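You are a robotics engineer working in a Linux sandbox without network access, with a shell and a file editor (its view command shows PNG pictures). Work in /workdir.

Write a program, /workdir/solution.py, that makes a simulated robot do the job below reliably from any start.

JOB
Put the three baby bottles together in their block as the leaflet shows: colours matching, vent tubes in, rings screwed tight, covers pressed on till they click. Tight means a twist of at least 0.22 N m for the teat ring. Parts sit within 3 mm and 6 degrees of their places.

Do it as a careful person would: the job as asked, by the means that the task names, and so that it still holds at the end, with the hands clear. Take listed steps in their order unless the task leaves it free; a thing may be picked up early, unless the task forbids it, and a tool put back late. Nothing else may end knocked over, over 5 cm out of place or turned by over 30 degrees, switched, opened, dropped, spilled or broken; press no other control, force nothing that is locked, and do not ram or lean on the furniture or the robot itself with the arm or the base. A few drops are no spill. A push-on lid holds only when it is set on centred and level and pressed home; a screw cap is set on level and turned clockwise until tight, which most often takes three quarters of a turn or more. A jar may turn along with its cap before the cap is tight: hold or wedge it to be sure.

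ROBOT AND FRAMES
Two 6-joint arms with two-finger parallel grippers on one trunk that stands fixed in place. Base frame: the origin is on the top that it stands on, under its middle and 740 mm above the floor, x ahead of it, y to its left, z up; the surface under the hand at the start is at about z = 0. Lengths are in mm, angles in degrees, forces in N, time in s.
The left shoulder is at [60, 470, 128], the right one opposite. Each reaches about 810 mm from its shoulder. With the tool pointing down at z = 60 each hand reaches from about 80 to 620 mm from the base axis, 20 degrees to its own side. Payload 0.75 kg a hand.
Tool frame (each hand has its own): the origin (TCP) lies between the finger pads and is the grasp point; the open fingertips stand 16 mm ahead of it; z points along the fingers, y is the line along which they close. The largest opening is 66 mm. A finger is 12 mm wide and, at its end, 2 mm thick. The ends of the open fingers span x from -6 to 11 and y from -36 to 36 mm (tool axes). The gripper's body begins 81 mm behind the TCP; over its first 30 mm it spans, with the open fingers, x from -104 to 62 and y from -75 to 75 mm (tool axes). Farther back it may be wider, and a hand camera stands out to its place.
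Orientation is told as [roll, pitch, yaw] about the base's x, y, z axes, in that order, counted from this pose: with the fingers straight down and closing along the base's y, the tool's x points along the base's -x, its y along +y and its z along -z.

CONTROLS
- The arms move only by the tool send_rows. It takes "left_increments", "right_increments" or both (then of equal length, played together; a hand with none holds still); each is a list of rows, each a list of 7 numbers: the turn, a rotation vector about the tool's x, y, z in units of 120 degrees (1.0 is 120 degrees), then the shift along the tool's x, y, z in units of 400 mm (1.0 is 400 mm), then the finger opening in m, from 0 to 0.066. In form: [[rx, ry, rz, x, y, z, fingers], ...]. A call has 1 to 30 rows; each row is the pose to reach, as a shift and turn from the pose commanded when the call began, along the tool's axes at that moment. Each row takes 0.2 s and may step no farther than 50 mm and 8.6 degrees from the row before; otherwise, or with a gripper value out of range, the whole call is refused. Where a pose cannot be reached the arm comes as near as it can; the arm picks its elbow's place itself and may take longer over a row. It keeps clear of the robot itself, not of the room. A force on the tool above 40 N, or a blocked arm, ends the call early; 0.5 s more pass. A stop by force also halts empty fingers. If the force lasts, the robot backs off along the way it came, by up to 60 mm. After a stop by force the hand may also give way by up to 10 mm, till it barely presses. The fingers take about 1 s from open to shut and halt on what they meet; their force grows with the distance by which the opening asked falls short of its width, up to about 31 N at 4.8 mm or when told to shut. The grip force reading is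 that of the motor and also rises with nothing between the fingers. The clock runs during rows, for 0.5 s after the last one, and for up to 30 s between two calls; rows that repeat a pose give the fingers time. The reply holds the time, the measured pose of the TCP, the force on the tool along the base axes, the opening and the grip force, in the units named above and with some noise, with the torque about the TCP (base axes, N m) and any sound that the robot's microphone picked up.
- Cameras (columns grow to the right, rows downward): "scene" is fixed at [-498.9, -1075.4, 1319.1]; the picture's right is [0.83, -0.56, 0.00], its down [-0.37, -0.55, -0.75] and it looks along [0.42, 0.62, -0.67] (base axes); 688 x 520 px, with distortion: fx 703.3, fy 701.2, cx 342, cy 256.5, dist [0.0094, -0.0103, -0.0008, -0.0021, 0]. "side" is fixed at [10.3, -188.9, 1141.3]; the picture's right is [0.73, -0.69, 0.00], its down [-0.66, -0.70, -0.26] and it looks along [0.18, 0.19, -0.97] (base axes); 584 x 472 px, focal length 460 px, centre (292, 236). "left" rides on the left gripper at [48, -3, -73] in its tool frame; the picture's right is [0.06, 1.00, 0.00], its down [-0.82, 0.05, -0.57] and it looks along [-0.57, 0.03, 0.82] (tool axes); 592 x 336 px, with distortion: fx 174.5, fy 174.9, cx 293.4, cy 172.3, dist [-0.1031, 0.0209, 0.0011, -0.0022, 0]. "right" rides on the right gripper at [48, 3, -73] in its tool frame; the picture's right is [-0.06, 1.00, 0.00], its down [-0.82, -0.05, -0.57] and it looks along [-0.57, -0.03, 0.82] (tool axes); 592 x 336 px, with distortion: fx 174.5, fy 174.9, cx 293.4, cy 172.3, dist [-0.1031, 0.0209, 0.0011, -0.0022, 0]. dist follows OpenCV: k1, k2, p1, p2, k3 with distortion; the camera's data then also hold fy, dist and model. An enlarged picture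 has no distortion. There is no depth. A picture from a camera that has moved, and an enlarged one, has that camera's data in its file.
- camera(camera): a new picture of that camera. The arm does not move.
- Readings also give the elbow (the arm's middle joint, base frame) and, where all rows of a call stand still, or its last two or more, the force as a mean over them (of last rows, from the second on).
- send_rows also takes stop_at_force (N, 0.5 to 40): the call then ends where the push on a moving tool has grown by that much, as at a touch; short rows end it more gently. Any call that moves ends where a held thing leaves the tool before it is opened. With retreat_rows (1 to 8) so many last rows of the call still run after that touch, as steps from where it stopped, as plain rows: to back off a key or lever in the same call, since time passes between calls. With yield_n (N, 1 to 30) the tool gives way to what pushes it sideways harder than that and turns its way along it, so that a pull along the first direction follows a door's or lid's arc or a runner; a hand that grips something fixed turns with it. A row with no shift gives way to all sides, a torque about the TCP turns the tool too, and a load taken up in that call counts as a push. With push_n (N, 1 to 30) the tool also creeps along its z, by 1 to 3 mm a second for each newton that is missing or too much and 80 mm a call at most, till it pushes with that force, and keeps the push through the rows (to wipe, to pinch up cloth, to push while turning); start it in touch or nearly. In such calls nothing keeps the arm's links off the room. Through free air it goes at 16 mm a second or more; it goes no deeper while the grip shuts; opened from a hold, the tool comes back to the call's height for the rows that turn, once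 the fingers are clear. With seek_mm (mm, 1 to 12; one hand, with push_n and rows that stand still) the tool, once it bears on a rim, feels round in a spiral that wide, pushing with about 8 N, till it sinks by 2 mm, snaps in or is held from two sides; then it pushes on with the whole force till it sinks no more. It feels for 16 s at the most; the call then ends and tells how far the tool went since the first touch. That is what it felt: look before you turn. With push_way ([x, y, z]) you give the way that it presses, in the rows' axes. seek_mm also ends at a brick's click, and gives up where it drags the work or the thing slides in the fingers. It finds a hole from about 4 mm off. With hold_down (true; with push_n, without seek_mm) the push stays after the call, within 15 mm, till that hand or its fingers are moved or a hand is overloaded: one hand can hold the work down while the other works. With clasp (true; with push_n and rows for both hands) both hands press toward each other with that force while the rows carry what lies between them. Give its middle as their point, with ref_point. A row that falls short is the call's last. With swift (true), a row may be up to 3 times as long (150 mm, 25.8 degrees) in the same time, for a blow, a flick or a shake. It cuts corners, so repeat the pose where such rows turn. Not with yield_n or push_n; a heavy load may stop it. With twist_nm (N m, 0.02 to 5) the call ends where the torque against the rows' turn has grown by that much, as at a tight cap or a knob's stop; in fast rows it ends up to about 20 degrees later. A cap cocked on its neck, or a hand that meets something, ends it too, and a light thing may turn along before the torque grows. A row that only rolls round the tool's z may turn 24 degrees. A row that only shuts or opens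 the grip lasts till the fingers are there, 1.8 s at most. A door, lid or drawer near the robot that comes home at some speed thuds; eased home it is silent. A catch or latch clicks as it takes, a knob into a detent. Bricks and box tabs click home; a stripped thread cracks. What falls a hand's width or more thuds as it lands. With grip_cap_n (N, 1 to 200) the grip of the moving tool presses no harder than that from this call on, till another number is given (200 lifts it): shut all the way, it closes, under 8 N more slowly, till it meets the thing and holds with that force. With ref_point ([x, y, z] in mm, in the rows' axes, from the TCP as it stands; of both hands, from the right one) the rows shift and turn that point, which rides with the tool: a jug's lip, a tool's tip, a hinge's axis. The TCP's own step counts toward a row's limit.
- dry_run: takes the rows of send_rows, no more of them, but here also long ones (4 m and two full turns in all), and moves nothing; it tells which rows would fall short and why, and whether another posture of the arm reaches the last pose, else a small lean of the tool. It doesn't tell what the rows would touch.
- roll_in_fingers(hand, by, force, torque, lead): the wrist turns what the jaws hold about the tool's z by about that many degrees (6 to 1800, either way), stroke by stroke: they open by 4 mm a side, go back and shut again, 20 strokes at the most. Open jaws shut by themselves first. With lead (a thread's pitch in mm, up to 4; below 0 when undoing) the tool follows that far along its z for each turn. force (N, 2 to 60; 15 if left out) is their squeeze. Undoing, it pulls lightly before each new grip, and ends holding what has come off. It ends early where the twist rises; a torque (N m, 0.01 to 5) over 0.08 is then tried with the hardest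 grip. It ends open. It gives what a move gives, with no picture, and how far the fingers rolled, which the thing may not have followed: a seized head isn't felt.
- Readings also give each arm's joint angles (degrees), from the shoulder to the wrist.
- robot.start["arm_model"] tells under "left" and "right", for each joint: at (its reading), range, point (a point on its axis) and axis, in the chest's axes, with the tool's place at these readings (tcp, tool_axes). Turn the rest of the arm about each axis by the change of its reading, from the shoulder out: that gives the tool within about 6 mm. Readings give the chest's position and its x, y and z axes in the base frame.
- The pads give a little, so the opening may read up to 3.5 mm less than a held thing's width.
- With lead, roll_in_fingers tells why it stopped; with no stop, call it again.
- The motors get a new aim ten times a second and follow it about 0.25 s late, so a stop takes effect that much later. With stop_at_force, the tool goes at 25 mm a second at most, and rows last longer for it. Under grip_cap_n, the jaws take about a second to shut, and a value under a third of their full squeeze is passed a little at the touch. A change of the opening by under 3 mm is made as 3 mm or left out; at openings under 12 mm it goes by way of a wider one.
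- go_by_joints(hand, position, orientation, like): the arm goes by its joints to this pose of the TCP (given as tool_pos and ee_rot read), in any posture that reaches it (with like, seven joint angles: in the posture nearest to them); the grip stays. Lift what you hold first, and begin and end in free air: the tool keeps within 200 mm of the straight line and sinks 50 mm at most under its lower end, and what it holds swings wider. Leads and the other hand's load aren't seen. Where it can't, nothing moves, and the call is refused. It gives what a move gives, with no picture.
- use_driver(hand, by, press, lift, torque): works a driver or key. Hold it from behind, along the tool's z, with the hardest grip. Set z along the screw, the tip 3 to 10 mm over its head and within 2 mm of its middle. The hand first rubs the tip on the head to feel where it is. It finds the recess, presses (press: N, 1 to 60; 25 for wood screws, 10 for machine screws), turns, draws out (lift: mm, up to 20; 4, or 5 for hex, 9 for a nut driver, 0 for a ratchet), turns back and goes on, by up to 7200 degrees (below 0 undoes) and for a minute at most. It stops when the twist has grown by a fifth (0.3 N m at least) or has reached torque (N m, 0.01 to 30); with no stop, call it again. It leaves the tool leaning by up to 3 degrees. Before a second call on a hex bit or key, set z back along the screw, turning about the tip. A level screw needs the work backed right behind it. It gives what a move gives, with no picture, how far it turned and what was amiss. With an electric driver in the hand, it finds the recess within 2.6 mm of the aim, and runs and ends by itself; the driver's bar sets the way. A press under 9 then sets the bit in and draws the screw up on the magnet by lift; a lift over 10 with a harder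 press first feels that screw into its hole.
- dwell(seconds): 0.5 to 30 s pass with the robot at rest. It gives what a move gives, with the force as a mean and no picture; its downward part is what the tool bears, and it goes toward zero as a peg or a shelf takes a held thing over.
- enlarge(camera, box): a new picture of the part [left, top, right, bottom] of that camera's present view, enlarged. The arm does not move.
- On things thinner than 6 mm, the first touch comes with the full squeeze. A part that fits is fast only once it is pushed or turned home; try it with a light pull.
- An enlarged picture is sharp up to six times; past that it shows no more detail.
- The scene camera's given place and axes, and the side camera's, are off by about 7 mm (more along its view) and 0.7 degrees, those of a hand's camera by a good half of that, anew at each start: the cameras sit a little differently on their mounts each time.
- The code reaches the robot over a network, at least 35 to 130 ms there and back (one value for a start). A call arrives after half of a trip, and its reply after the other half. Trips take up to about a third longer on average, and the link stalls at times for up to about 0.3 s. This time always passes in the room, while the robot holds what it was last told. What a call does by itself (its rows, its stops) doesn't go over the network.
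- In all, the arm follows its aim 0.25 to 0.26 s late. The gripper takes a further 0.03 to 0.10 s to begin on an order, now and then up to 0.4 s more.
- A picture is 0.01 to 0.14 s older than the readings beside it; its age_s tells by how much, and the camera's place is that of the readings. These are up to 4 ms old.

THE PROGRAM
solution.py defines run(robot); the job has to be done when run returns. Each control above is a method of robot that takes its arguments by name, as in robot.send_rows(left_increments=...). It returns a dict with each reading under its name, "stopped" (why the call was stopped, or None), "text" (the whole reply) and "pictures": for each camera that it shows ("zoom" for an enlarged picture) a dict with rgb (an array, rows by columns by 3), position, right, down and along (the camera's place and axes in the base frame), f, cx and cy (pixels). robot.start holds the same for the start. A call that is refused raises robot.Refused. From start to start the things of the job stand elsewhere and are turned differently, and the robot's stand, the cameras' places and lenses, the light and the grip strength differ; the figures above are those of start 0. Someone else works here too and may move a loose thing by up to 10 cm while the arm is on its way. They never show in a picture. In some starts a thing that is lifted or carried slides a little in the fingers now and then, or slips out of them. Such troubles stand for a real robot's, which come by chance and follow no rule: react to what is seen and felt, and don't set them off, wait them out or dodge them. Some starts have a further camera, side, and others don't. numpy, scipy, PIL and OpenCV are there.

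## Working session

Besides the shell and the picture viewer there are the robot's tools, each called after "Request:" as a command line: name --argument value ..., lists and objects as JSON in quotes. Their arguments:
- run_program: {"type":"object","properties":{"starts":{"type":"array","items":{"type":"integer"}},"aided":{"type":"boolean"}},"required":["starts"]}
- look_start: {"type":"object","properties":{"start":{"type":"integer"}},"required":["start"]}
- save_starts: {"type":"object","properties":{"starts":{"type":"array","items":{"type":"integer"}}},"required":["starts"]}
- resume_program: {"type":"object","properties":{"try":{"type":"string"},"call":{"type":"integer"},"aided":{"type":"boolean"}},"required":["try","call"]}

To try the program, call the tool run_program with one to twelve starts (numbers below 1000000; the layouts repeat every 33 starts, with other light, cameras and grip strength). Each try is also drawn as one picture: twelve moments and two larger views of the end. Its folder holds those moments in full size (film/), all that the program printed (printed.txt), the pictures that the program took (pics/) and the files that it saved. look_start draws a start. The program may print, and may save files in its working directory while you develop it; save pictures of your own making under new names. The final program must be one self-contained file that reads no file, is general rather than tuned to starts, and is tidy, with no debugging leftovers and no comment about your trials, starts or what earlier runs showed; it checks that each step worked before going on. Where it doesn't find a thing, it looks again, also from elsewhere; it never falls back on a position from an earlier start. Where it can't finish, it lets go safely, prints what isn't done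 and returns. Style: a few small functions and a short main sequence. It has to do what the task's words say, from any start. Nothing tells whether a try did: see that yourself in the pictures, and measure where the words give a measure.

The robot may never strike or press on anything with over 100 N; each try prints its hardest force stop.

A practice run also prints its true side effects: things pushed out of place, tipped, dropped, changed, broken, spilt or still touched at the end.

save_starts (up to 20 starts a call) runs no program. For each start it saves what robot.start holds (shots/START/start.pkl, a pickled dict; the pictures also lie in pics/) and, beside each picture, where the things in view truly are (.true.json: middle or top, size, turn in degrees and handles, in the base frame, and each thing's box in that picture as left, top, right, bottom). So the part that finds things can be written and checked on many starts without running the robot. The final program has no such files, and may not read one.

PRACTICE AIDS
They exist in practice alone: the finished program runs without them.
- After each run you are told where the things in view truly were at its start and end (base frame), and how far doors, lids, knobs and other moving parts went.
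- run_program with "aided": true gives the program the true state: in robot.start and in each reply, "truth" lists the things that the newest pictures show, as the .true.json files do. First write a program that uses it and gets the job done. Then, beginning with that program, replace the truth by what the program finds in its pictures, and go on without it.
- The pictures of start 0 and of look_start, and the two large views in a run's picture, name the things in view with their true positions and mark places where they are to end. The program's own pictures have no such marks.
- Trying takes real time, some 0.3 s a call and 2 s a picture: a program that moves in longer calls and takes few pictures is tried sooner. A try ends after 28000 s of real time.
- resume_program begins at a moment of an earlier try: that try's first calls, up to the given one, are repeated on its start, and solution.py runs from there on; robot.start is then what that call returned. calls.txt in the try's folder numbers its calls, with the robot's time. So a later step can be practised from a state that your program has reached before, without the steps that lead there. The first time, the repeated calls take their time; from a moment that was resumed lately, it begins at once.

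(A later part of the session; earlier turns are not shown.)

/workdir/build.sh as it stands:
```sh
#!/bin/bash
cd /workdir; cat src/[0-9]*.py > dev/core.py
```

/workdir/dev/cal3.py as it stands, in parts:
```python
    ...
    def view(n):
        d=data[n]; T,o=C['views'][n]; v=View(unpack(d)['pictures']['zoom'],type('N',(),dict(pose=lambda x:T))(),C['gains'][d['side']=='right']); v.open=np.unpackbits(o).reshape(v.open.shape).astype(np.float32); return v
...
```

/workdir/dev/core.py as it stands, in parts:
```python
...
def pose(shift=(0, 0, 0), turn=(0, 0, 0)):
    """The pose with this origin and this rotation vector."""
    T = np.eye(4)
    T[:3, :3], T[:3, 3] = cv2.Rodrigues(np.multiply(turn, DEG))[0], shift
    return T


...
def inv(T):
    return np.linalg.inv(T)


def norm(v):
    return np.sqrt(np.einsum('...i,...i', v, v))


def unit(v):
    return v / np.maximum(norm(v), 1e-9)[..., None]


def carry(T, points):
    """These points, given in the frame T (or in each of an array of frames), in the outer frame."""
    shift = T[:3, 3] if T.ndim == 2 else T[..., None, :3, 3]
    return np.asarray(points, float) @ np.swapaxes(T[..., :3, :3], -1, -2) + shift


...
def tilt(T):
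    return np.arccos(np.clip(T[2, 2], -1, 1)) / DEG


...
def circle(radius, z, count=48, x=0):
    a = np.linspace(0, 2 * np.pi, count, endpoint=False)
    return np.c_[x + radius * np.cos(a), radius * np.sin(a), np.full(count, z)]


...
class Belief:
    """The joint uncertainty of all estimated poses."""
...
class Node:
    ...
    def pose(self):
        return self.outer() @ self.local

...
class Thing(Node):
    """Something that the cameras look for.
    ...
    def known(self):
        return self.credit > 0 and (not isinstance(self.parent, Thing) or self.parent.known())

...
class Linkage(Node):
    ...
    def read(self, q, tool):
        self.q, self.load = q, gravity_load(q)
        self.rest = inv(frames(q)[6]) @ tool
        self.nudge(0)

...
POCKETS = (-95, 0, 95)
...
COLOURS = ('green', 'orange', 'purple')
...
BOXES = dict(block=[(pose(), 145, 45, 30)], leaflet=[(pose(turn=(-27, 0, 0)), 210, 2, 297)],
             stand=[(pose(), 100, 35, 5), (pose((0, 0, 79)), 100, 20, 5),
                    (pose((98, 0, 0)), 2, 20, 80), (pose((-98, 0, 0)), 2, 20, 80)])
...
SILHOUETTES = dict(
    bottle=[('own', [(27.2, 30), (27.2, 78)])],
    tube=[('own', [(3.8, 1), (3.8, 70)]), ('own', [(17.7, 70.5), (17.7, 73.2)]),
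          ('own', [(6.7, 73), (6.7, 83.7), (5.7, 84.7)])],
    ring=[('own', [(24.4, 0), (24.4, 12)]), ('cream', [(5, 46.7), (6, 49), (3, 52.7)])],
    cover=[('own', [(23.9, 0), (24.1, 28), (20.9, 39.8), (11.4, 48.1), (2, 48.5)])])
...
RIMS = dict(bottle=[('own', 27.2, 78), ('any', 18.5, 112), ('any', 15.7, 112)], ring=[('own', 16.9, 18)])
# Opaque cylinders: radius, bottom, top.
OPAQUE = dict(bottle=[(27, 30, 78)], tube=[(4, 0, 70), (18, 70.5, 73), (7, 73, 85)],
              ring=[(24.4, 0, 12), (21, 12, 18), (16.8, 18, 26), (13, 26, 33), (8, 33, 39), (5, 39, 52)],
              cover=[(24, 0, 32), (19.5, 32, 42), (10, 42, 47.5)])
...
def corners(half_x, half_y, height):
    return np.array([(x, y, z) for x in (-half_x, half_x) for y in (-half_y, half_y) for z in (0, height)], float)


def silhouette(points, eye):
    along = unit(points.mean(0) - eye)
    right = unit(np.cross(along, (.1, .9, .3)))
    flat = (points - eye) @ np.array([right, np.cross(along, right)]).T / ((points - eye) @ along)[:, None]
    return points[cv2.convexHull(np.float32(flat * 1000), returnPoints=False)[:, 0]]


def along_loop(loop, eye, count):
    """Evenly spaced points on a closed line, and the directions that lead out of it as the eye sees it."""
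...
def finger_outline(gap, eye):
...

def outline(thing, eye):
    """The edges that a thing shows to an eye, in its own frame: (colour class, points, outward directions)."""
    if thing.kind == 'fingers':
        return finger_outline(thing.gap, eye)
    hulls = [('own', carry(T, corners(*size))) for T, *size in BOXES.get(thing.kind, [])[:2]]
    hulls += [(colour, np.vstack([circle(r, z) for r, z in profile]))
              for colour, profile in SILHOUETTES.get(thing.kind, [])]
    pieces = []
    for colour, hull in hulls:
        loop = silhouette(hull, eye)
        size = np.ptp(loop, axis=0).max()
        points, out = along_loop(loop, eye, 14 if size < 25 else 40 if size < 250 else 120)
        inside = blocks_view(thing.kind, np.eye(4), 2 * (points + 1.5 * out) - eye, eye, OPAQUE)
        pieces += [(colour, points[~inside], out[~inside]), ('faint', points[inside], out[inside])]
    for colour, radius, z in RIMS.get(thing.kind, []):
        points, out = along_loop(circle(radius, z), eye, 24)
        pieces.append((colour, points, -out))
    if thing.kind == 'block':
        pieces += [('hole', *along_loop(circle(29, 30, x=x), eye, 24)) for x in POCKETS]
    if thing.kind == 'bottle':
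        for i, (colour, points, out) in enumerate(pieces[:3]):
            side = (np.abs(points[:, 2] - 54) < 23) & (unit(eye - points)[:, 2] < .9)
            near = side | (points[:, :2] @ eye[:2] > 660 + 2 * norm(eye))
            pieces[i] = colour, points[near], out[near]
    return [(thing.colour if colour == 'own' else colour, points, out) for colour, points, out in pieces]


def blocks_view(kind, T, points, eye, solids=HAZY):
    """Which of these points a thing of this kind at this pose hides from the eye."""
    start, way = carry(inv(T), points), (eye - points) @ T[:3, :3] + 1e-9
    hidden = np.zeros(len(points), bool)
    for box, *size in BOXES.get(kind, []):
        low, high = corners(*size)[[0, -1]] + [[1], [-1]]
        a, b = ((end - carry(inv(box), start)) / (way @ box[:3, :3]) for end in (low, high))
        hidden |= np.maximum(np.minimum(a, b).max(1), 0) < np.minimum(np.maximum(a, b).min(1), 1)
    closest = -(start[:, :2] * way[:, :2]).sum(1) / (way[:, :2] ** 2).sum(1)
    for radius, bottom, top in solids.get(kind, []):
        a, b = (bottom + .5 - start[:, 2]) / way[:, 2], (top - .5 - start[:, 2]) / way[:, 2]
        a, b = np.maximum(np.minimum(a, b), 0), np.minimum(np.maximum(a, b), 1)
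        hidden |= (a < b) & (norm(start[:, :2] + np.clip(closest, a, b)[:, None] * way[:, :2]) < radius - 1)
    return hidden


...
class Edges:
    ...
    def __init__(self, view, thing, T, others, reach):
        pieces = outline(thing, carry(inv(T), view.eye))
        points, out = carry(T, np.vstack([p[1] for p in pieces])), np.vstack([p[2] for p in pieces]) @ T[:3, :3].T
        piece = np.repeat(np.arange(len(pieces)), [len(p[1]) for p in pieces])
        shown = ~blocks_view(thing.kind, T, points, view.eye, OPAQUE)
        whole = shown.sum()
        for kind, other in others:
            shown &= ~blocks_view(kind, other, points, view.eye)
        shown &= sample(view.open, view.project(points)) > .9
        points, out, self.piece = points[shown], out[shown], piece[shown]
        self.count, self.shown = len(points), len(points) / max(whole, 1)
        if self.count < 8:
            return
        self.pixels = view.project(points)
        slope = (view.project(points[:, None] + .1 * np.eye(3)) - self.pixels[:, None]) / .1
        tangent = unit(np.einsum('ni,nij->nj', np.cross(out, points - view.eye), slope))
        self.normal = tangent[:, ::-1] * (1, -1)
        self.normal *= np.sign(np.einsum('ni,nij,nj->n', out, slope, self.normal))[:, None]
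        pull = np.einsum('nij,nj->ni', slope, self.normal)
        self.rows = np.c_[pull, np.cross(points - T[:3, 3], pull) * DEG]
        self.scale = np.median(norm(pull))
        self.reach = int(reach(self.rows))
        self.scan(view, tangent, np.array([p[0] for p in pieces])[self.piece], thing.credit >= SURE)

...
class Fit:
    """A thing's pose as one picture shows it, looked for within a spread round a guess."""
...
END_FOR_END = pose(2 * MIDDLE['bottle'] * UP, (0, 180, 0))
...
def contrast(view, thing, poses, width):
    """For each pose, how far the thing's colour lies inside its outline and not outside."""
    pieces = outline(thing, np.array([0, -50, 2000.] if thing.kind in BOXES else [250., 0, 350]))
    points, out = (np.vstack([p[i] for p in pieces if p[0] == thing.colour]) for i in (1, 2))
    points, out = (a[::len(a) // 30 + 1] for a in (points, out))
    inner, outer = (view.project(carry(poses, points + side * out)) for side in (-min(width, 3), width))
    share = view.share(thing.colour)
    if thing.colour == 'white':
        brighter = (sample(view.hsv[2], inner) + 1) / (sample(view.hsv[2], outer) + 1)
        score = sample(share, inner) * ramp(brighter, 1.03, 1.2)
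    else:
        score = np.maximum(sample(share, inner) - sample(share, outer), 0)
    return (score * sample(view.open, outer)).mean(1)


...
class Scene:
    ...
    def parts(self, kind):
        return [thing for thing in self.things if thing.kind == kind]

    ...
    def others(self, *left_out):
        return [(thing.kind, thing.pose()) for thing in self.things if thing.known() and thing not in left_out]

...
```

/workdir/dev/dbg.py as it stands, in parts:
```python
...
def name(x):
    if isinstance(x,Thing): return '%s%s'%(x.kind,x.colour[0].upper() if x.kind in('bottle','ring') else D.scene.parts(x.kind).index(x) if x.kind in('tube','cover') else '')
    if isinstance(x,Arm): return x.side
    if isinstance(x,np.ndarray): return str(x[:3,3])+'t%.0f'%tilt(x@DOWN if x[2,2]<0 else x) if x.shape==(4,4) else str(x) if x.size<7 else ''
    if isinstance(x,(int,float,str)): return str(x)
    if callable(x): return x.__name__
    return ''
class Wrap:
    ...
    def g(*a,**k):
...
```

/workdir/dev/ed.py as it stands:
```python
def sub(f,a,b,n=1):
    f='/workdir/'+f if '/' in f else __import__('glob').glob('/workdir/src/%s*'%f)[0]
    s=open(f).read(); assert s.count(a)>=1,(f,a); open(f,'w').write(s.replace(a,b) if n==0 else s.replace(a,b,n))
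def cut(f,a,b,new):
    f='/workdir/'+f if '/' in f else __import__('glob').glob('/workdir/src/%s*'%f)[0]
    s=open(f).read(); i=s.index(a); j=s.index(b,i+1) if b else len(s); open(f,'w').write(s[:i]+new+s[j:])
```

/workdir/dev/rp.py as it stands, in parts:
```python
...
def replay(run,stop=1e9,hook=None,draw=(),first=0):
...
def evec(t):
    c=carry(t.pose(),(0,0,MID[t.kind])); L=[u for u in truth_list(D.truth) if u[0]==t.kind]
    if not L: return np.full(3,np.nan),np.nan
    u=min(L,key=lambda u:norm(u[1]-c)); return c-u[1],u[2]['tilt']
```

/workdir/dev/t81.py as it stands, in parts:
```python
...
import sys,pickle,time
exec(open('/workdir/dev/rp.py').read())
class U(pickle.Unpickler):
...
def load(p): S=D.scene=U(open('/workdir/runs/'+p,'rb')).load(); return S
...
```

```bash
cd /workdir/dev; cat > t82.py <<'E'
"""shares of the right and the reversed pose of lying bottles"""
exec(open('/workdir/dev/rp.py').read())
out=[]
def hook(S,n,arm,v,fits,R):
    for t in S.parts('bottle'):
        if t.known() and t in fits and (tilt(t.pose())>45 or (arm.held is t and arm.gap>45)):
            f=fits[t]; g=Fit(v,t,t.pose()@END_FOR_END,np.diag([6,6,6,5,5,4])**2,S.others(t)); e,tt=evec(t)
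            eye=carry(inv(t.pose()),v.eye)
            print(n,name(t),'held' if arm.held is t else '    ','seen%d eye z%4.0f d%3.0f share %.2f v%.1f | flip %.2f | e%s tilt %.0f/%s'%(t.seen,eye[2],norm(eye[:2]),f.share,f.shown,g.share,e.round(),tilt(t.pose()),tt))
replay(sys.argv[1],int(sys.argv[2]),hook,draw=[int(a) for a in sys.argv[3:]])
E
cat > /tmp/e3.py <<'E'
from ed import *
sub('20',"# Opaque cylinders:","# Seen from the side or from below, a bottle shows the silhouettes of its glass foot and neck instead of its mouth.\nGLASS = [('any', [(26, 0), (26.9, 2), (26.9, 29.5)]), ('any', [(18, 99), (18, 112)])]\n# Opaque cylinders:")
cut('20','def outline(thing, eye):','def blocks_view','''def outline(thing, eye):
    """The edges that a thing shows to an eye, in its own frame: (colour class, points, outward directions)."""
    if thing.kind == 'fingers':
        return finger_outline(thing.gap, eye)
    profiles, rims, pieces = SILHOUETTES.get(thing.kind, []), RIMS.get(thing.kind, []), []
    if thing.kind == 'bottle' and eye[2] < 100:
        profiles, rims = profiles + GLASS, [('own', 27.2, z) for z in (30, 78) if (eye[2] - z) * (z - 54) > 0]
    hulls = [('own', carry(T, corners(*size))) for T, *size in BOXES.get(thing.kind, [])[:2]]
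    for colour, hull in hulls + [(colour, np.vstack([circle(r, z) for r, z in each])) for colour, each in profiles]:
        loop = silhouette(hull, eye)
        size = np.ptp(loop, axis=0).max()
        points, out = along_loop(loop, eye, 14 if size < 25 else 40 if size < 250 else 120)
        inside = blocks_view(thing.kind, np.eye(4), 2 * (points + 1.5 * out) - eye, eye, OPAQUE)
        pieces += [(colour, points[~inside], out[~inside]), ('faint', points[inside], out[inside])]
    for colour, radius, z in rims:
        points, out = along_loop(circle(radius, z), eye, 24)
        pieces.append((colour, points, -out))
    if thing.kind == 'block':
        pieces += [('hole', *along_loop(circle(29, 30, x=x), eye, 24)) for x in POCKETS]
    if thing.kind == 'bottle':
        pieces = [clear_on_glass(eye, *piece) for piece in pieces]
    return [(thing.colour if colour == 'own' else colour, points, out) for colour, points, out in pieces]


def clear_on_glass(eye, colour, points, out):
    """The part of a bottle's edge that shows clearly: the sleeve's sides and near rims, the glass away from it."""
    z = points[:, 2]
    side = (np.abs(z - 54) < 23) & (unit(eye - points)[:, 2] < .9)
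    near = points[:, :2] @ eye[:2] > 660 + 2 * norm(eye)
    clear = (z < 29) | (z > 99.5) if colour == 'any' else side | near
    return colour, points[clear], out[clear]


''')
E
export OMP_NUM_THREADS=1 OPENBLAS_NUM_THREADS=1
python3 t82.py 058_start70 275 > /tmp/a.txt; PYTHONPATH=. python3 /tmp/e3.py; cd ..; ./build.sh; python3 dev/t82.py 058_start70 275 72 85 91 116 241 210 > /tmp/b.txt; echo OLD; cat /tmp/a.txt | cut -c1-110; echo NEW; cat /tmp/b.txt | cut -c1-110
```

```text
OLD
76 bottleP held seen1 eye z 123 d357 share 0.59 v1.0 | flip 0.27 | e[ 37. -15.  -9.] tilt 99/90
77 bottleP held seen1 eye z 118 d357 share 0.55 v1.0 | flip 0.10 | e[ 37. -14.  -8.] tilt 100/90
78 bottleP held seen1 eye z 115 d358 share 0.56 v1.0 | flip 0.39 | e[ 37. -14.  -9.] tilt 100/90
81 bottleP held seen1 eye z 112 d327 share 0.78 v1.0 | flip 0.50 | e[ 1. -2.  2.] tilt 91/90
82 bottleP held seen1 eye z 110 d327 share 0.79 v1.0 | flip 0.65 | e[ 1. -2.  1.] tilt 91/90
83 bottleP held seen1 eye z 109 d327 share 0.83 v1.0 | flip 0.45 | e[ 1. -2.  1.] tilt 91/90
85 bottleP held seen0 eye z -70 d303 share 0.52 v1.0 | flip 0.46 | e[ 1. -2.  1.] tilt 91/90
95 bottleP held seen1 eye z  14 d 85 share 0.43 v0.9 | flip 0.64 | e[ 3. -1.  2.] tilt 91/90
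97 bottleP held seen1 eye z  12 d 85 share 0.48 v0.9 | flip 0.64 | e[ 1. -3.  1.] tilt 90/89
99 bottleP held seen1 eye z  11 d 85 share 0.50 v0.9 | flip 0.72 | e[ 1. -4.  0.] tilt 90/89
105 bottleP      seen1 eye z   6 d146 share 0.57 v1.0 | flip 0.53 | e[ 1. -4. -1.] tilt 91/90
107 bottleP      seen1 eye z  67 d149 share 0.55 v1.0 | flip 0.42 | e[ 1. -3.  1.] tilt 91/90
109 bottleP      seen1 eye z  54 d114 share 0.51 v1.0 | flip 0.38 | e[ 1. -3.  2.] tilt 91/90
113 bottleP held seen1 eye z  47 d 94 share 0.58 v0.9 | flip 0.41 | e[ 1. -2.  2.] tilt 91/90
116 bottleP held seen1 eye z  48 d 93 share 0.44 v0.9 | flip 0.35 | e[ 2. -1.  1.] tilt 1/0
117 bottleP held seen1 eye z  47 d 93 share 0.45 v0.9 | flip 0.33 | e[ 1. -1.  1.] tilt 0/0
119 bottleP held seen1 eye z  46 d 93 share 0.45 v0.9 | flip 0.34 | e[ 2. -1. -0.] tilt 0/1
123 bottleP held seen1 eye z  46 d 93 share 0.45 v0.9 | flip 0.56 | e[ 2. -1.  1.] tilt 0/0
144 bottleO held seen1 eye z 105 d338 share 0.59 v1.0 | flip 0.10 | e[28. 12. -3.] tilt 90/90
145 bottleO held seen1 eye z 177 d324 share 0.59 v1.0 | flip 0.52 | e[  5.  -5. -14.] tilt 92/90
146 bottleO held seen1 eye z 180 d325 share 0.54 v0.9 | flip 0.54 | e[  5.  -6. -15.] tilt 92/90
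148 bottleO held seen1 eye z  85 d328 share 0.70 v1.0 | flip 0.61 | e[ -1.  -5. -12.] tilt 92/90
149 bottleO held seen1 eye z  84 d326 share 0.63 v1.0 | flip 0.56 | e[-1. -4. -9.] tilt 92/90
150 bottleO held seen1 eye z  98 d321 share 0.81 v1.0 | flip 0.58 | e[-1. -3. -7.] tilt 90/90
153 bottleO held seen1 eye z  45 d336 share 0.58 v1.0 | flip 0.81 | e[ 0.  1. -7.] tilt 88/90
154 bottleO held seen1 eye z  47 d333 share 0.46 v1.0 | flip 0.64 | e[-1.  1. -4.] tilt 88/90
155 bottleO held seen1 eye z  47 d332 share 0.45 v1.0 | flip 0.64 | e[-1.  0. -3.] tilt 88/90
158 bottleO held seen1 eye z 112 d142 share 0.79 v1.0 | flip 0.44 | e[-1. -1. -2.] tilt 89/90
160 bottleO held seen1 eye z  94 d107 share 0.55 v1.0 | flip 0.40 | e[-2.  0.  1.] tilt 85/90
164 bottleO held seen1 eye z  71 d 95 share 0.42 v0.9 | flip 0.44 | e[-2.  1.  2.] tilt 87/90
167 bottleO held seen1 eye z  69 d 95 share 0.46 v0.9 | flip 0.61 | e[-0. -1.  3.] tilt 1/178
169 bottleO held seen0 eye z  69 d 95 share 0.36 v0.9 | flip 0.58 | e[-1. -2.  3.] tilt 0/178
172 bottleO held seen1 eye z  68 d 95 share 0.43 v0.9 | flip 0.68 | e[-0. -1.  4.] tilt 1/179
177 bottleO held seen1 eye z  68 d 94 share 0.43 v0.9 | flip 0.65 | e[ 1. -2.  4.] tilt 1/180
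199 bottleG held seen1 eye z 107 d370 share 0.70 v1.0 | flip 0.49 | e[ 3. -6.  1.] tilt 90/90
200 bottleG held seen1 eye z 107 d371 share 0.70 v1.0 | flip 0.54 | e[ 3. -6. -0.] tilt 90/90
201 bottleG held seen1 eye z 106 d371 share 0.73 v0.4 | flip 0.46 | e[ 3. -6.  0.] tilt 90/90
203 bottleG held seen0 eye z -84 d319 share 0.53 v1.0 | flip 0.61 | e[ 3. -6.  0.] tilt 90/90
204 bottleG held seen1 eye z -84 d319 share 0.59 v1.0 | flip 0.50 | e[ 3. -5. -1.] tilt 90/90
205 bottleG held seen1 eye z -85 d319 share 0.61 v1.0 | flip 0.51 | e[ 3. -4. -1.] tilt 90/90
208 bottleG held seen1 eye z 104 d144 share 0.66 v1.0 | flip 0.44 | e[ 3. -5. -1.] tilt 91/90
210 bottleG held seen1 eye z  98 d101 share 0.68 v1.0 | flip 0.49 | e[ 3. -5. -1.] tilt 91/90
214 bottleG held seen1 eye z  97 d 78 share 0.62 v0.7 | flip 0.36 | e[ 3. -5. -0.] tilt 91/91
216 bottleG held seen1 eye z  97 d 78 share 0.59 v0.6 | flip 0.29 | e[ 2. -4. -0.] tilt 90/88
218 bottleG held seen1 eye z  97 d 78 share 0.62 v0.6 | flip 0.22 | e[ 2. -4.  0.] tilt 90/89
222 bottleG      seen1 eye z  95 d137 share 0.75 v1.0 | flip 0.45 | e[ 5. -2.  0.] tilt 91/90
225 bottleG      seen1 eye z 112 d144 share 0.80 v1.0 | flip 0.44 | e[ 4. -2.  0.] tilt 91/90
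227 bottleG      seen1 eye z  89 d110 share 0.71 v1.0 | flip 0.34 | e[ 4. -2.  1.] tilt 91/90
231 bottleG held seen1 eye z  76 d 91 share 0.57 v0.9 | flip 0.40 | e[ 5. -3.  1.] tilt 92/90
234 bottleG held seen1 eye z  76 d 92 share 0.43 v0.9 | flip 0.48 | e[ 4. -2. -1.] tilt 1/3
236 bottleG held seen1 eye z  75 d 92 share 0.42 v0.9 | flip 0.43 | e[ 3. -2. -0.] tilt 2/3
239 bottleG held seen1 eye z  75 d 92 share 0.42 v0.9 | flip 0.43 | e[ 2. -2.  0.] tilt 0/5
241 bottleG held seen1 eye z  75 d 92 share 0.42 v0.9 | flip 0.54 | e[ 2. -2. -0.] tilt 1/4
243 bottleG held seen1 eye z  75 d 93 share 0.42 v0.9 | flip 0.58 | e[ 2. -2.  0.] tilt 1/4
245 bottleG held seen1 eye z  74 d 93 share 0.41 v0.9 | flip 0.57 | e[ 2. -2. -1.] tilt 1/4
247 bottleG held seen0 eye z  74 d 93 share 0.38 v0.9 | flip 0.56 | e[ 2. -2. -1.] tilt 1/4
249 bottleG held seen1 eye z  75 d 92 share 0.41 v0.9 | flip 0.55 | e[ 3. -2.  0.] tilt 1/5
251 bottleG held seen1 eye z  75 d 93 share 0.41 v0.9 | flip 0.54 | e[ 3. -2.  1.] tilt 1/5
253 bottleG held seen1 eye z  75 d 93 share 0.41 v0.9 | flip 0.55 | e[ 2. -2.  0.] tilt 1/5
255 bottleG held seen1 eye z  74 d 93 share 0.41 v0.9 | flip 0.55 | e[ 2. -2. -0.] tilt 1/5
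257 bottleG held seen1 eye z  74 d 93 share 0.41 v0.9 | flip 0.54 | e[ 2. -2. -0.] tilt 1/5
259 bottleG held seen1 eye z  74 d 93 share 0.42 v0.9 | flip 0.54 | e[ 2. -2. -0.] tilt 1/5
261 bottleG held seen1 eye z  74 d 93 share 0.42 v0.9 | flip 0.54 | e[ 3. -2. -0.] tilt 1/5
265 bottleG held seen0 eye z  74 d 93 share 0.28 v0.9 | flip 0.46 | e[ 2. -2.  0.] tilt 1/5
267 bottleG held seen1 eye z  75 d 92 share 0.42 v0.9 | flip 0.32 | e[ 2. -2. -0.] tilt 1/5
270 bottleG held seen1 eye z  76 d 91 share 0.44 v0.9 | flip 0.44 | e[ 3. -3.  0.] tilt 1/4
272 bottleG held seen1 eye z  76 d 91 share 0.48 v0.9 | flip 0.48 | e[ 3. -2.  0.] tilt 1/4
274 bottleG held seen1 eye z  77 d 91 share 0.47 v0.9 | flip 0.59 | e[ 1. -2.  1.] tilt 1/4
276 bottleG held seen1 eye z  77 d 91 share 0.47 v0.9 | flip 0.59 | e[ 2. -2.  0.] tilt 1/4
NEW
76 bottleP held seen1 eye z 123 d357 share 0.59 v1.0 | flip 0.43 | e[ 37. -15.  -9.] tilt 99/90
77 bottleP held seen1 eye z 118 d357 share 0.55 v1.0 | flip 0.40 | e[ 37. -14.  -8.] tilt 100/90
78 bottleP held seen1 eye z 115 d358 share 0.56 v1.0 | flip 0.35 | e[ 37. -14.  -9.] tilt 100/90
81 bottleP held seen1 eye z 112 d327 share 0.78 v1.0 | flip 0.57 | e[ 1. -2.  2.] tilt 91/90
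82 bottleP held seen1 eye z 110 d327 share 0.79 v1.0 | flip 0.56 | e[ 1. -2.  1.] tilt 91/90
83 bottleP held seen1 eye z 109 d327 share 0.83 v1.0 | flip 0.55 | e[ 1. -2.  1.] tilt 91/90
85 bottleP held seen0 eye z -70 d303 share 0.50 v1.0 | flip 0.46 | e[ 1. -2.  1.] tilt 91/90
95 bottleP held seen1 eye z  16 d 86 share 0.59 v0.8 | flip 0.36 | e[ 2. -1.  2.] tilt 89/90
97 bottleP held seen1 eye z  16 d 87 share 0.67 v0.8 | flip 0.54 | e[ 0. -2.  0.] tilt 88/89
99 bottleP held seen1 eye z  16 d 87 share 0.69 v0.8 | flip 0.38 | e[ 1. -3.  0.] tilt 88/89
105 bottleP      seen1 eye z  13 d146 share 0.61 v1.0 | flip 0.42 | e[ 1. -2.  1.] tilt 89/90
107 bottleP      seen1 eye z  72 d149 share 0.67 v1.0 | flip 0.49 | e[ 1. -2.  0.] tilt 89/90
109 bottleP      seen1 eye z  58 d116 share 0.64 v1.0 | flip 0.41 | e[ 1. -2.  0.] tilt 89/90
113 bottleP held seen1 eye z  48 d 96 share 0.73 v0.8 | flip 0.39 | e[ 1. -2.  0.] tilt 90/90
116 bottleP held seen1 eye z  49 d 95 share 0.66 v0.8 | flip 0.40 | e[-0. -1.  2.] tilt 2/0
117 bottleP held seen1 eye z  49 d 95 share 0.63 v0.8 | flip 0.35 | e[-0. -1.  2.] tilt 2/0
119 bottleP held seen1 eye z  49 d 95 share 0.65 v0.8 | flip 0.37 | e[ 1. -1.  1.] tilt 2/1
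123 bottleP held seen1 eye z  48 d 95 share 0.66 v0.7 | flip 0.55 | e[-0. -1.  1.] tilt 1/0
144 bottleO held seen1 eye z -72 d307 share 0.60 v1.0 | flip 0.61 | e[ 2. -3. -1.] tilt 89/90
145 bottleO held seen1 eye z -71 d310 share 0.59 v1.0 | flip 0.54 | e[ 3. -4. -3.] tilt 89/90
146 bottleO held seen1 eye z -70 d310 share 0.58 v0.8 | flip 0.53 | e[ 2. -4. -2.] tilt 89/90
148 bottleO held seen1 eye z  17 d316 share 0.65 v1.0 | flip 0.68 | e[ 2. -3. -1.] tilt 89/90
149 bottleO held seen1 eye z  16 d315 share 0.62 v1.0 | flip 0.65 | e[ 2. -3. -0.] tilt 89/90
150 bottleO held seen1 eye z  16 d315 share 0.66 v1.0 | flip 0.68 | e[ 2. -3. -0.] tilt 89/90
153 bottleO held seen1 eye z  74 d329 share 0.67 v1.0 | flip 0.56 | e[ 2. -3. -1.] tilt 90/90
154 bottleO held seen1 eye z  73 d329 share 0.71 v1.0 | flip 0.49 | e[ 1. -3. -1.] tilt 90/90
155 bottleO held seen1 eye z  72 d330 share 0.73 v1.0 | flip 0.51 | e[ 1. -3. -2.] tilt 90/90
158 bottleO held seen1 eye z   2 d142 share 0.62 v1.0 | flip 0.78 | e[ 1. -3. -1.] tilt 90/90
160 bottleO held seen1 eye z  25 d111 share 0.70 v1.0 | flip 0.56 | e[ 1. -3.  0.] tilt 90/90
164 bottleO held seen1 eye z  43 d 96 share 0.60 v0.8 | flip 0.53 | e[ 2. -3.  2.] tilt 89/90
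167 bottleO held seen1 eye z  42 d 96 share 0.68 v0.8 | flip 0.56 | e[-1. -1. -1.] tilt 178/178
169 bottleO held seen1 eye z  42 d 96 share 0.54 v0.8 | flip 0.53 | e[-1. -2. -1.] tilt 178/178
172 bottleO held seen1 eye z  43 d 95 share 0.64 v0.7 | flip 0.51 | e[-1. -1. -1.] tilt 178/179
177 bottleO held seen1 eye z  43 d 95 share 0.60 v0.6 | flip 0.63 | e[ 1. -1. -1.] tilt 179/180
180 bottleO      seen1 eye z  16 d147 share 0.62 v0.8 | flip 0.59 | e[ 1. -0. -1.] tilt 178/180
199 bottleG held seen1 eye z 120 d383 share 0.63 v1.0 | flip 0.33 | e[-31.   9.  -5.] tilt 94/90
200 bottleG held seen1 eye z 113 d386 share 0.64 v1.0 | flip 0.31 | e[-31.  10.  -6.] tilt 94/90
201 bottleG held seen1 eye z 113 d386 share 0.62 v1.0 | flip 0.27 | e[-31.  11.  -7.] tilt 94/90
203 bottleG held seen1 eye z -77 d323 share 0.67 v1.0 | flip 0.59 | e[ 3. -3. -1.] tilt 89/90
204 bottleG held seen1 eye z -83 d320 share 0.71 v1.0 | flip 0.50 | e[ 2. -3. -2.] tilt 90/90
205 bottleG held seen1 eye z -84 d319 share 0.73 v1.0 | flip 0.52 | e[ 2. -3. -1.] tilt 91/90
208 bottleG held seen1 eye z 104 d144 share 0.65 v1.0 | flip 0.51 | e[ 2. -3. -1.] tilt 91/90
210 bottleG held seen1 eye z  98 d101 share 0.73 v1.0 | flip 0.47 | e[ 2. -3. -1.] tilt 91/90
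214 bottleG held seen1 eye z  97 d 77 share 0.67 v0.7 | flip 0.49 | e[ 3. -5. -0.] tilt 91/91
216 bottleG held seen1 eye z  97 d 76 share 0.60 v0.7 | flip 0.40 | e[ 3. -4.  1.] tilt 89/88
218 bottleG held seen1 eye z  97 d 76 share 0.62 v0.7 | flip 0.21 | e[ 3. -4.  2.] tilt 89/89
222 bottleG      seen1 eye z  95 d137 share 0.75 v1.0 | flip 0.53 | e[ 5. -2. -0.] tilt 91/90
225 bottleG      seen1 eye z 112 d144 share 0.81 v1.0 | flip 0.44 | e[ 5. -2.  0.] tilt 91/90
227 bottleG      seen1 eye z  90 d111 share 0.73 v1.0 | flip 0.51 | e[ 5. -2. -0.] tilt 91/90
231 bottleG held seen1 eye z  81 d 91 share 0.71 v0.8 | flip 0.47 | e[ 4. -1.  1.] tilt 90/90
234 bottleG held seen1 eye z  80 d 91 share 0.63 v0.8 | flip 0.49 | e[ 3. -2.  1.] tilt 2/3
236 bottleG held seen1 eye z  82 d 88 share 0.51 v0.8 | flip 0.44 | e[ 5. -2.  2.] tilt 5/3
239 bottleG held seen1 eye z  82 d 88 share 0.61 v0.8 | flip 0.46 | e[ 5. -2.  2.] tilt 6/5
241 bottleG held seen1 eye z  82 d 88 share 0.61 v0.8 | flip 0.53 | e[ 4. -2.  2.] tilt 5/4
243 bottleG held seen1 eye z  82 d 88 share 0.66 v0.8 | flip 0.53 | e[ 4. -2.  2.] tilt 5/4
245 bottleG held seen1 eye z  81 d 89 share 0.66 v0.8 | flip 0.54 | e[ 4. -2.  1.] tilt 5/4
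247 bottleG held seen1 eye z  82 d 88 share 0.61 v0.8 | flip 0.54 | e[ 5. -3.  2.] tilt 6/4
249 bottleG held seen1 eye z  83 d 86 share 0.58 v0.8 | flip 0.50 | e[ 6. -3.  2.] tilt 7/5
251 bottleG held seen1 eye z  82 d 87 share 0.60 v0.8 | flip 0.51 | e[ 6. -2.  3.] tilt 6/5
253 bottleG held seen1 eye z  82 d 88 share 0.59 v0.8 | flip 0.51 | e[ 5. -2.  2.] tilt 6/5
255 bottleG held seen1 eye z  81 d 88 share 0.64 v0.8 | flip 0.53 | e[ 5. -2.  1.] tilt 5/5
257 bottleG held seen1 eye z  81 d 88 share 0.63 v0.8 | flip 0.52 | e[ 5. -2.  2.] tilt 6/5
259 bottleG held seen1 eye z  82 d 88 share 0.63 v0.8 | flip 0.51 | e[ 5. -2.  2.] tilt 6/5
261 bottleG held seen1 eye z  81 d 88 share 0.61 v0.8 | flip 0.50 | e[ 5. -2.  2.] tilt 6/5
265 bottleG held seen1 eye z  82 d 88 share 0.50 v0.8 | flip 0.34 | e[ 5. -2.  2.] tilt 6/5
267 bottleG held seen1 eye z  82 d 88 share 0.59 v0.8 | flip 0.43 | e[ 4. -2.  1.] tilt 6/5
270 bottleG held seen1 eye z  82 d 88 share 0.53 v0.8 | flip 0.41 | e[ 6. -2.  1.] tilt 6/4
272 bottleG held seen1 eye z  82 d 87 share 0.58 v0.8 | flip 0.51 | e[ 6. -2.  1.] tilt 6/4
274 bottleG held seen1 eye z  83 d 86 share 0.53 v0.8 | flip 0.52 | e[ 5. -2.  2.] tilt 6/4
276 bottleG held seen1 eye z  82 d 86 share 0.53 v0.8 | flip 0.50 | e[ 6. -2.  2.] tilt 6/4
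```

```bash
cd /workdir; export OMP_NUM_THREADS=1; python3 dev/t82.py 058_start70 228 105 107 109 158 160 208 210 225 227 > /dev/null; python3 - <<'E'
import cv2,numpy as np
ims=[cv2.imread('/tmp/r%04d.jpg'%n)[0:420,340:860] for n in (105,107,109,158,160,208,210,225,227)]
cv2.imwrite('/workdir/v/a.png',np.vstack([np.hstack(ims[i:i+3]) for i in (0,3,6)]))
E
```

```text
(no output)
```

View /workdir/v/a.png

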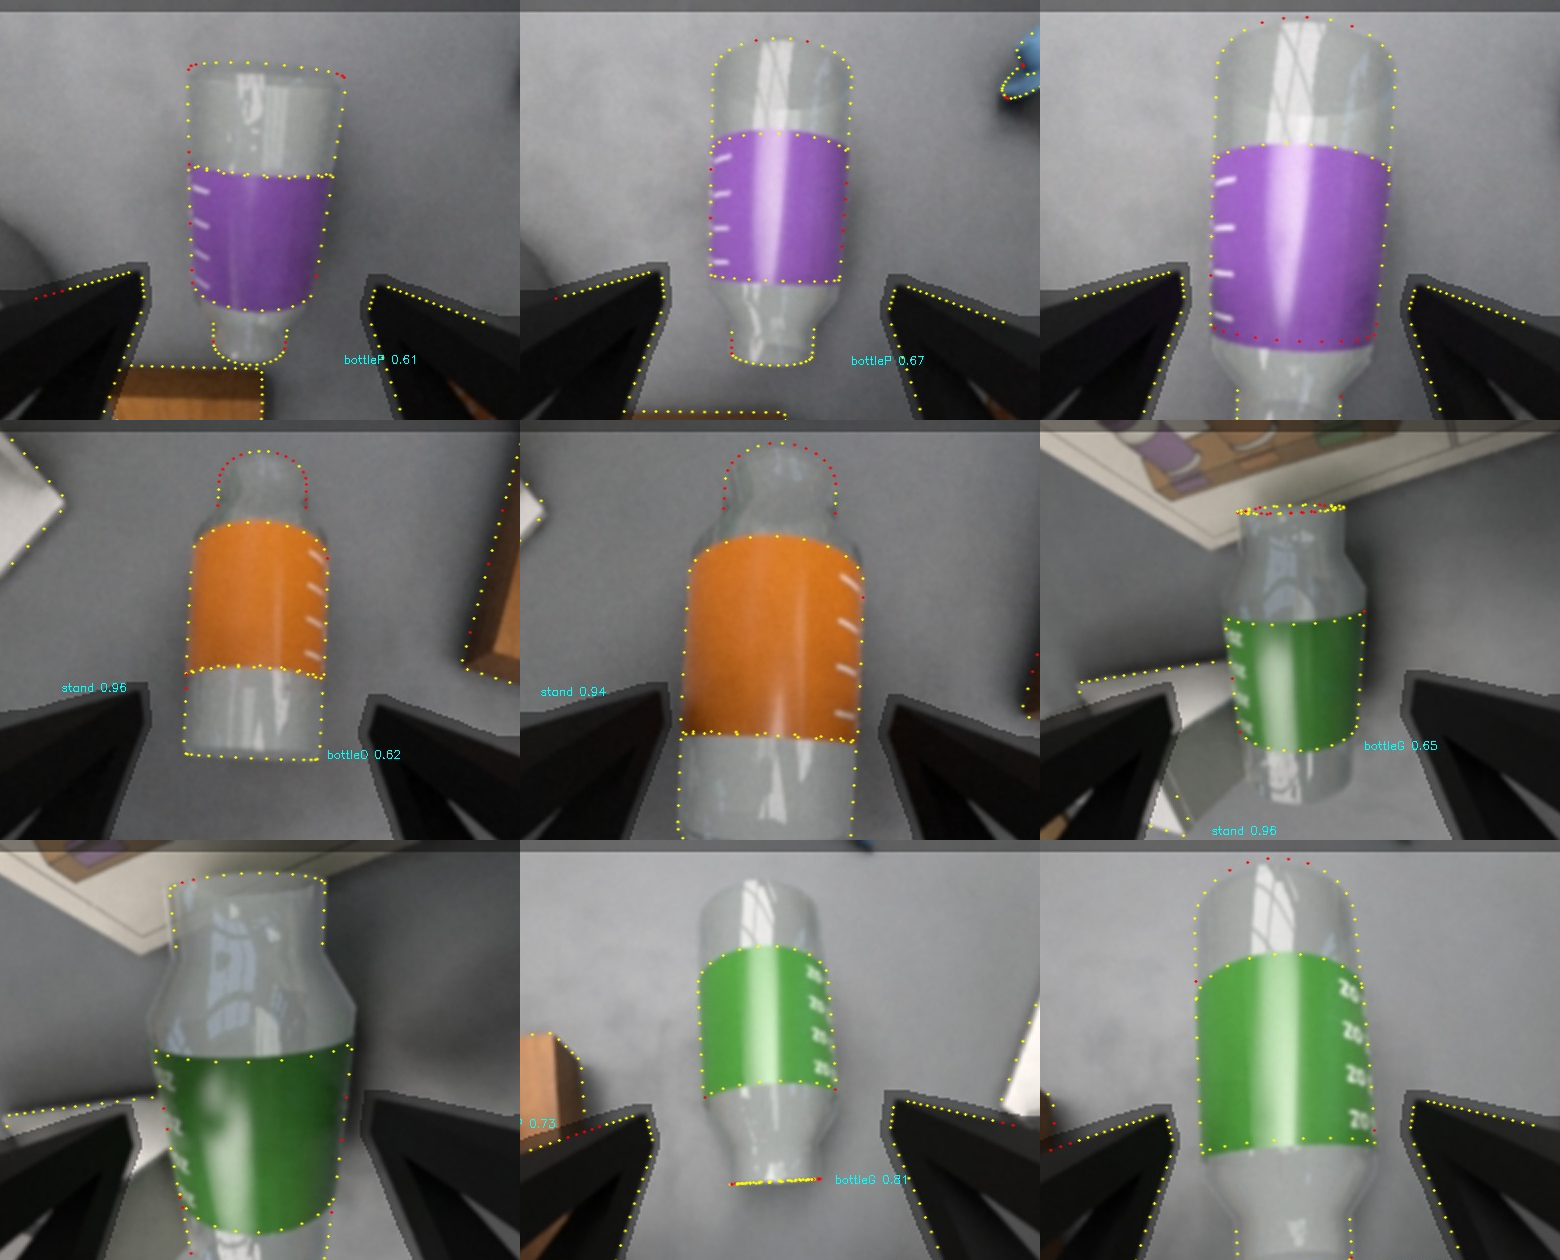

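```bash
cd /workdir/dev; cat > /tmp/e4.py <<'E'
from ed import *
cut('20',"# Seen from the side or from below","# Opaque cylinders:","""# A bottle that lies, or is seen from the side, shows its foot, shoulder and neck instead of its mouth.
GLASS = [[(26, 0), (26.9, 2), (26.9, 30)], [(26.9, 78), (26.9, 86), (18, 99)], [(18, 99), (18, 112)]]
""")
sub('20','def outline(thing, eye):','def outline(thing, eye, lying):')
sub('20',"""    if thing.kind == 'bottle' and eye[2] < 100:
        profiles, rims = profiles + GLASS, [('own', 27.2, z) for z in (30, 78) if (eye[2] - z) * (z - 54) > 0]
""","""    if thing.kind == 'bottle' and (lying or eye[2] < 100):
        profiles = profiles + [('any', profile) for profile in GLASS]
        rims = [('own', radius, z) for radius, z in profiles[0][1] if (eye[2] - z) * (z - 54) > 0]
""")
sub('20',"clear = (z < 29) | (z > 99.5) if colour == 'any' else side | near","clear = np.abs(z[:, None] - (30, 78, 99)).min(1) > .5 if colour == 'any' else side | near")
sub('20',"outline(thing, carry(inv(T), view.eye))","outline(thing, carry(inv(T), view.eye), tilt(T) > 45)")
sub('45',"[250., 0, 350]))","[250., 0, 350]), False)")
E
PYTHONPATH=. python3 /tmp/e4.py; cd ..; ./build.sh; cat > dev/t83.py <<'E'
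"""collect views of lying bottles"""
exec(open('/workdir/dev/rp.py').read())
out=[]
def hook(S,n,arm,v,fits,R):
    for t in S.parts('bottle'):
        if t.known() and t in fits and (tilt(t.pose())>45 or (arm.held is t and arm.gap>45)):
            f=fits[t]; g=Fit(v,t,t.pose()@END_FOR_END,np.diag([6,6,6,5,5,4])**2,S.others(t)); e,tt=evec(t)
            eye=carry(inv(t.pose()),v.eye); held=t.parent is arm.tool
            print(n,name(t),'held' if held else '    ','seen%d eye z%4.0f d%3.0f share %.2f v%.1f | flip %.2f | e%s tilt %.0f/%s'%(t.seen,eye[2],norm(eye[:2]),f.share,f.shown,g.share,e.round(),tilt(t.pose()),tt))
            w=__import__('copy').copy(v); w.camera=None; w.maps={}
            if norm(e)<9: out.append((n,t.colour,held,w,f.T,S.others(t)))
replay(sys.argv[1],int(sys.argv[2]),hook,draw=[int(a) for a in sys.argv[3:]])
pickle.dump(out,open('/workdir/dev/lying_%s.pkl'%sys.argv[1],'wb'))
E
export OMP_NUM_THREADS=1 OPENBLAS_NUM_THREADS=1; python3 dev/t83.py 058_start70 242 | cut -c1-110
```

```text
81 bottleP      seen1 eye z 113 d330 share 0.61 v1.0 | flip 0.54 | e[ 1. -1. -2.] tilt 90/90
82 bottleP      seen1 eye z 110 d330 share 0.68 v0.8 | flip 0.55 | e[ 1. -2. -1.] tilt 91/90
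83 bottleP      seen1 eye z 110 d331 share 0.68 v1.0 | flip 0.51 | e[ 1. -1. -2.] tilt 91/90
85 bottleP      seen0 eye z -70 d306 share 0.48 v1.0 | flip 0.44 | e[ 1. -1. -2.] tilt 91/90
95 bottleP held seen1 eye z  17 d 87 share 0.55 v0.9 | flip 0.31 | e[ 2. -1.  1.] tilt 89/90
97 bottleP held seen1 eye z  17 d 87 share 0.62 v0.8 | flip 0.36 | e[ 0. -2.  0.] tilt 88/89
99 bottleP held seen1 eye z  16 d 87 share 0.64 v0.9 | flip 0.34 | e[ 0. -3.  0.] tilt 88/89
105 bottleP      seen1 eye z  14 d146 share 0.58 v1.0 | flip 0.39 | e[ 0. -2.  0.] tilt 88/90
107 bottleP      seen1 eye z  72 d149 share 0.65 v1.0 | flip 0.51 | e[ 1. -2. -0.] tilt 89/90
109 bottleP      seen1 eye z  59 d116 share 0.65 v1.0 | flip 0.40 | e[ 0. -2. -0.] tilt 89/90
113 bottleP held seen1 eye z  48 d 96 share 0.72 v0.9 | flip 0.38 | e[ 1. -2.  0.] tilt 90/90
116 bottleP held seen1 eye z  49 d 96 share 0.66 v0.9 | flip 0.43 | e[-1. -1.  2.] tilt 1/0
117 bottleP held seen1 eye z  49 d 96 share 0.64 v0.9 | flip 0.41 | e[-1. -1.  2.] tilt 2/0
119 bottleP held seen1 eye z  49 d 95 share 0.65 v0.9 | flip 0.39 | e[ 0. -1.  1.] tilt 2/1
123 bottleP held seen1 eye z  48 d 96 share 0.68 v0.7 | flip 0.56 | e[-1. -1.  1.] tilt 1/0
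148 bottleO      seen1 eye z  87 d317 share 0.64 v1.0 | flip 0.64 | e[-1. -1. -1.] tilt 91/90
149 bottleO      seen1 eye z  88 d317 share 0.61 v1.0 | flip 0.62 | e[-1. -1. -1.] tilt 91/90
150 bottleO      seen1 eye z  89 d317 share 0.63 v1.0 | flip 0.64 | e[-1. -1. -2.] tilt 91/90
153 bottleO      seen1 eye z  31 d330 share 0.55 v1.0 | flip 0.68 | e[-1. -1. -2.] tilt 91/90
154 bottleO      seen1 eye z  32 d330 share 0.46 v1.0 | flip 0.71 | e[-0. -1. -2.] tilt 91/90
155 bottleO      seen1 eye z  32 d331 share 0.52 v1.0 | flip 0.73 | e[ 0. -1. -3.] tilt 91/90
158 bottleO      seen1 eye z 105 d145 share 0.56 v1.0 | flip 0.63 | e[-0. -1. -2.] tilt 91/90
160 bottleO      seen1 eye z  81 d110 share 0.55 v1.0 | flip 0.68 | e[-2.  0.  1.] tilt 91/90
164 bottleO held seen1 eye z  65 d 95 share 0.49 v0.8 | flip 0.53 | e[-1.  0.  3.] tilt 91/90
167 bottleO held seen1 eye z  65 d 95 share 0.57 v0.8 | flip 0.59 | e[ 0. -1.  3.] tilt 2/178
169 bottleO held seen1 eye z  66 d 94 share 0.50 v0.8 | flip 0.64 | e[ 1. -1.  3.] tilt 2/178
172 bottleO held seen1 eye z  65 d 95 share 0.51 v0.8 | flip 0.57 | e[-0. -1.  3.] tilt 1/179
177 bottleO held seen1 eye z  66 d 94 share 0.60 v0.7 | flip 0.63 | e[ 1. -1.  4.] tilt 1/180
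199 bottleG      seen1 eye z 113 d373 share 0.67 v1.0 | flip 0.48 | e[ 3. -3. -2.] tilt 90/90
200 bottleG      seen1 eye z 112 d374 share 0.70 v1.0 | flip 0.51 | e[ 3. -3. -2.] tilt 90/90
201 bottleG      seen1 eye z 111 d373 share 0.66 v0.8 | flip 0.54 | e[ 3. -3. -2.] tilt 90/90
203 bottleG      seen1 eye z -82 d322 share 0.68 v1.0 | flip 0.59 | e[ 3. -3. -2.] tilt 90/90
204 bottleG      seen1 eye z -83 d321 share 0.72 v1.0 | flip 0.57 | e[ 3. -3. -2.] tilt 90/90
205 bottleG      seen1 eye z -83 d321 share 0.72 v1.0 | flip 0.52 | e[ 3. -3. -2.] tilt 90/90
208 bottleG      seen1 eye z 104 d145 share 0.70 v1.0 | flip 0.47 | e[ 2. -3. -2.] tilt 91/90
210 bottleG      seen1 eye z  98 d102 share 0.73 v1.0 | flip 0.37 | e[ 2. -4. -2.] tilt 91/90
214 bottleG held seen1 eye z  97 d 79 share 0.72 v0.8 | flip 0.46 | e[ 2. -4. -1.] tilt 92/91
216 bottleG held seen1 eye z  97 d 78 share 0.65 v0.8 | flip 0.41 | e[ 2. -4. -1.] tilt 90/88
218 bottleG held seen1 eye z  97 d 78 share 0.70 v0.8 | flip 0.29 | e[ 2. -3. -0.] tilt 90/89
222 bottleG      seen1 eye z  94 d139 share 0.72 v1.0 | flip 0.50 | e[ 5. -1. -1.] tilt 91/90
225 bottleG      seen1 eye z 112 d145 share 0.69 v1.0 | flip 0.45 | e[ 5. -1. -1.] tilt 92/90
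227 bottleG      seen1 eye z  89 d112 share 0.68 v1.0 | flip 0.49 | e[ 5. -1. -1.] tilt 92/90
231 bottleG held seen1 eye z  81 d 91 share 0.71 v0.8 | flip 0.41 | e[ 4. -1.  1.] tilt 90/90
234 bottleG held seen1 eye z  79 d 92 share 0.63 v0.8 | flip 0.42 | e[ 2. -2.  0.] tilt 2/3
236 bottleG held seen1 eye z  79 d 92 share 0.64 v0.8 | flip 0.49 | e[ 2. -2.  0.] tilt 2/3
239 bottleG held seen1 eye z  79 d 92 share 0.63 v0.8 | flip 0.46 | e[ 1. -1.  1.] tilt 3/5
241 bottleG held seen1 eye z  78 d 92 share 0.62 v0.8 | flip 0.48 | e[ 1. -2.  1.] tilt 2/4
243 bottleG held seen1 eye z  78 d 92 share 0.57 v0.8 | flip 0.48 | e[ 1. -2.  1.] tilt 2/4
```

```bash
cd /workdir; cat > dev/t84.py <<'E'
"""fit the side-view dimensions of a bottle"""
exec(open('/workdir/dev/rp.py').read())
L=[(n,c,h,v,T@END_FOR_END if c=='orange' else T,o) for n,c,h,v,T,o in pickle.load(open('/workdir/dev/lying_058_start70.pkl','rb'))]
L=[l for l in L if l[0] not in (97,117,119,149,150,169,172,200,201,205,216,236,241,243)]
things={c:Thing(Belief(),'bottle',c) for c in COLOURS}
P=dict(r=27.2,z0=30,z1=78,fr=26.9,f0=0,fc=26,sz=86,sr=26.9,nz=99,nr=18,nt=112)
def setp(P):
    SILHOUETTES['bottle'][:]=[('own',[(P['r'],P['z0']),(P['r'],P['z1'])])]
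    GLASS[:]=[[(P['fc'],P['f0']),(P['fr'],P['f0']+2),(P['fr'],P['z0'])],[(P['sr'],P['z1']),(P['sr'],P['sz']),(P['nr'],P['nz'])],[(P['nr'],P['nz']),(P['nr'],P['nt'])]]
    def clear_on_glass(eye,colour,points,out):
        z=points[:,2]; side=(z>P['z0']+1)&(z<P['z1']-1)&(unit(eye-points)[:,2]<.9); near=points[:,:2]@eye[:2]>660+2*norm(eye)
        clear=np.abs(z[:,None]-(P['z0'],P['z1'],P['nz'])).min(1)>.5 if colour=='any' else side|near
        return colour,points[clear],out[clear]
    globals()['clear_on_glass']=clear_on_glass
sp=np.diag([3,3,3,2,2,2])**2
def score(P,keep=False):
    setp(P); F=[Fit(v,things[c],T,sp,o) for n,c,h,v,T,o in L]
    if keep: L[:]=[(*l[:4],f.T,l[5]) for l,f in zip(L,F)]
    return np.mean([f.share for f in F])
best=score(P,True); print(best)
for step in (1.5,.8,.4):
    for k in P:
        for d in (step,-step):
            while True:
                Q=dict(P); Q[k]+=d*(.5 if k in('r','fr','sr','nr') else 1); s=score(Q)
                if s>best+.0005: best,P=s,Q
                else: break
    best=score(P,True); print(round(best,3),{k:round(v,1) for k,v in P.items()},flush=True)
for n,c,h,v,T,o in L:
    w=np.diag([6,6,6,5,5,4])**2; print(n,c,h,'%.2f flip %.2f'%(Fit(v,things[c],T,w,o).share,Fit(v,things[c],T@pose((0,0,P['z0']+P['z1']),(0,180,0)),w,o).share))
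E
export OMP_NUM_THREADS=1 OPENBLAS_NUM_THREADS=1; time python3 dev/t84.py
```

```text
0.6556426725995292
0.705 {'r': 26.4, 'z0': 28.5, 'z1': 78, 'fr': 26.9, 'f0': -1.5, 'fc': 24.5, 'sz': 84.5, 'sr': 26.9, 'nz': 99, 'nr': 18, 'nt': 110.5}
0.706 {'r': 26.4, 'z0': 28.5, 'z1': 78, 'fr': 26.9, 'f0': -1.5, 'fc': 24.5, 'sz': 84.5, 'sr': 26.9, 'nz': 99, 'nr': 17.6, 'nt': 110.5}
0.708 {'r': 26.4, 'z0': 28.5, 'z1': 77.6, 'fr': 26.9, 'f0': -1.5, 'fc': 24.9, 'sz': 84.5, 'sr': 26.9, 'nz': 99, 'nr': 17.6, 'nt': 110.5}
81 purple False 0.64 flip 0.56
82 purple False 0.70 flip 0.60
83 purple False 0.71 flip 0.52
85 purple False 0.48 flip 0.45
95 purple True 0.59 flip 0.34
99 purple True 0.70 flip 0.33
105 purple False 0.63 flip 0.43
107 purple False 0.73 flip 0.57
109 purple False 0.77 flip 0.55
113 purple True 0.77 flip 0.38
116 purple True 0.69 flip 0.40
123 purple True 0.74 flip 0.60
148 orange False 0.68 flip 0.65
153 orange False 0.72 flip 0.60
154 orange False 0.71 flip 0.51
155 orange False 0.74 flip 0.49
158 orange False 0.71 flip 0.59
160 orange False 0.74 flip 0.56
164 orange True 0.64 flip 0.50
167 orange True 0.63 flip 0.53
177 orange True 0.60 flip 0.60
199 green False 0.65 flip 0.50
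203 green False 0.68 flip 0.58
204 green False 0.74 flip 0.57
208 green False 0.73 flip 0.51
210 green False 0.75 flip 0.47
214 green True 0.74 flip 0.46
218 green True 0.69 flip 0.30
222 green False 0.73 flip 0.51
225 green False 0.71 flip 0.48
227 green False 0.57 flip 0.50
231 green True 0.76 flip 0.43
234 green True 0.65 flip 0.48
239 green True 0.64 flip 0.48
real	0m54.389s
user	0m53.983s
sys	0m0.179s
```

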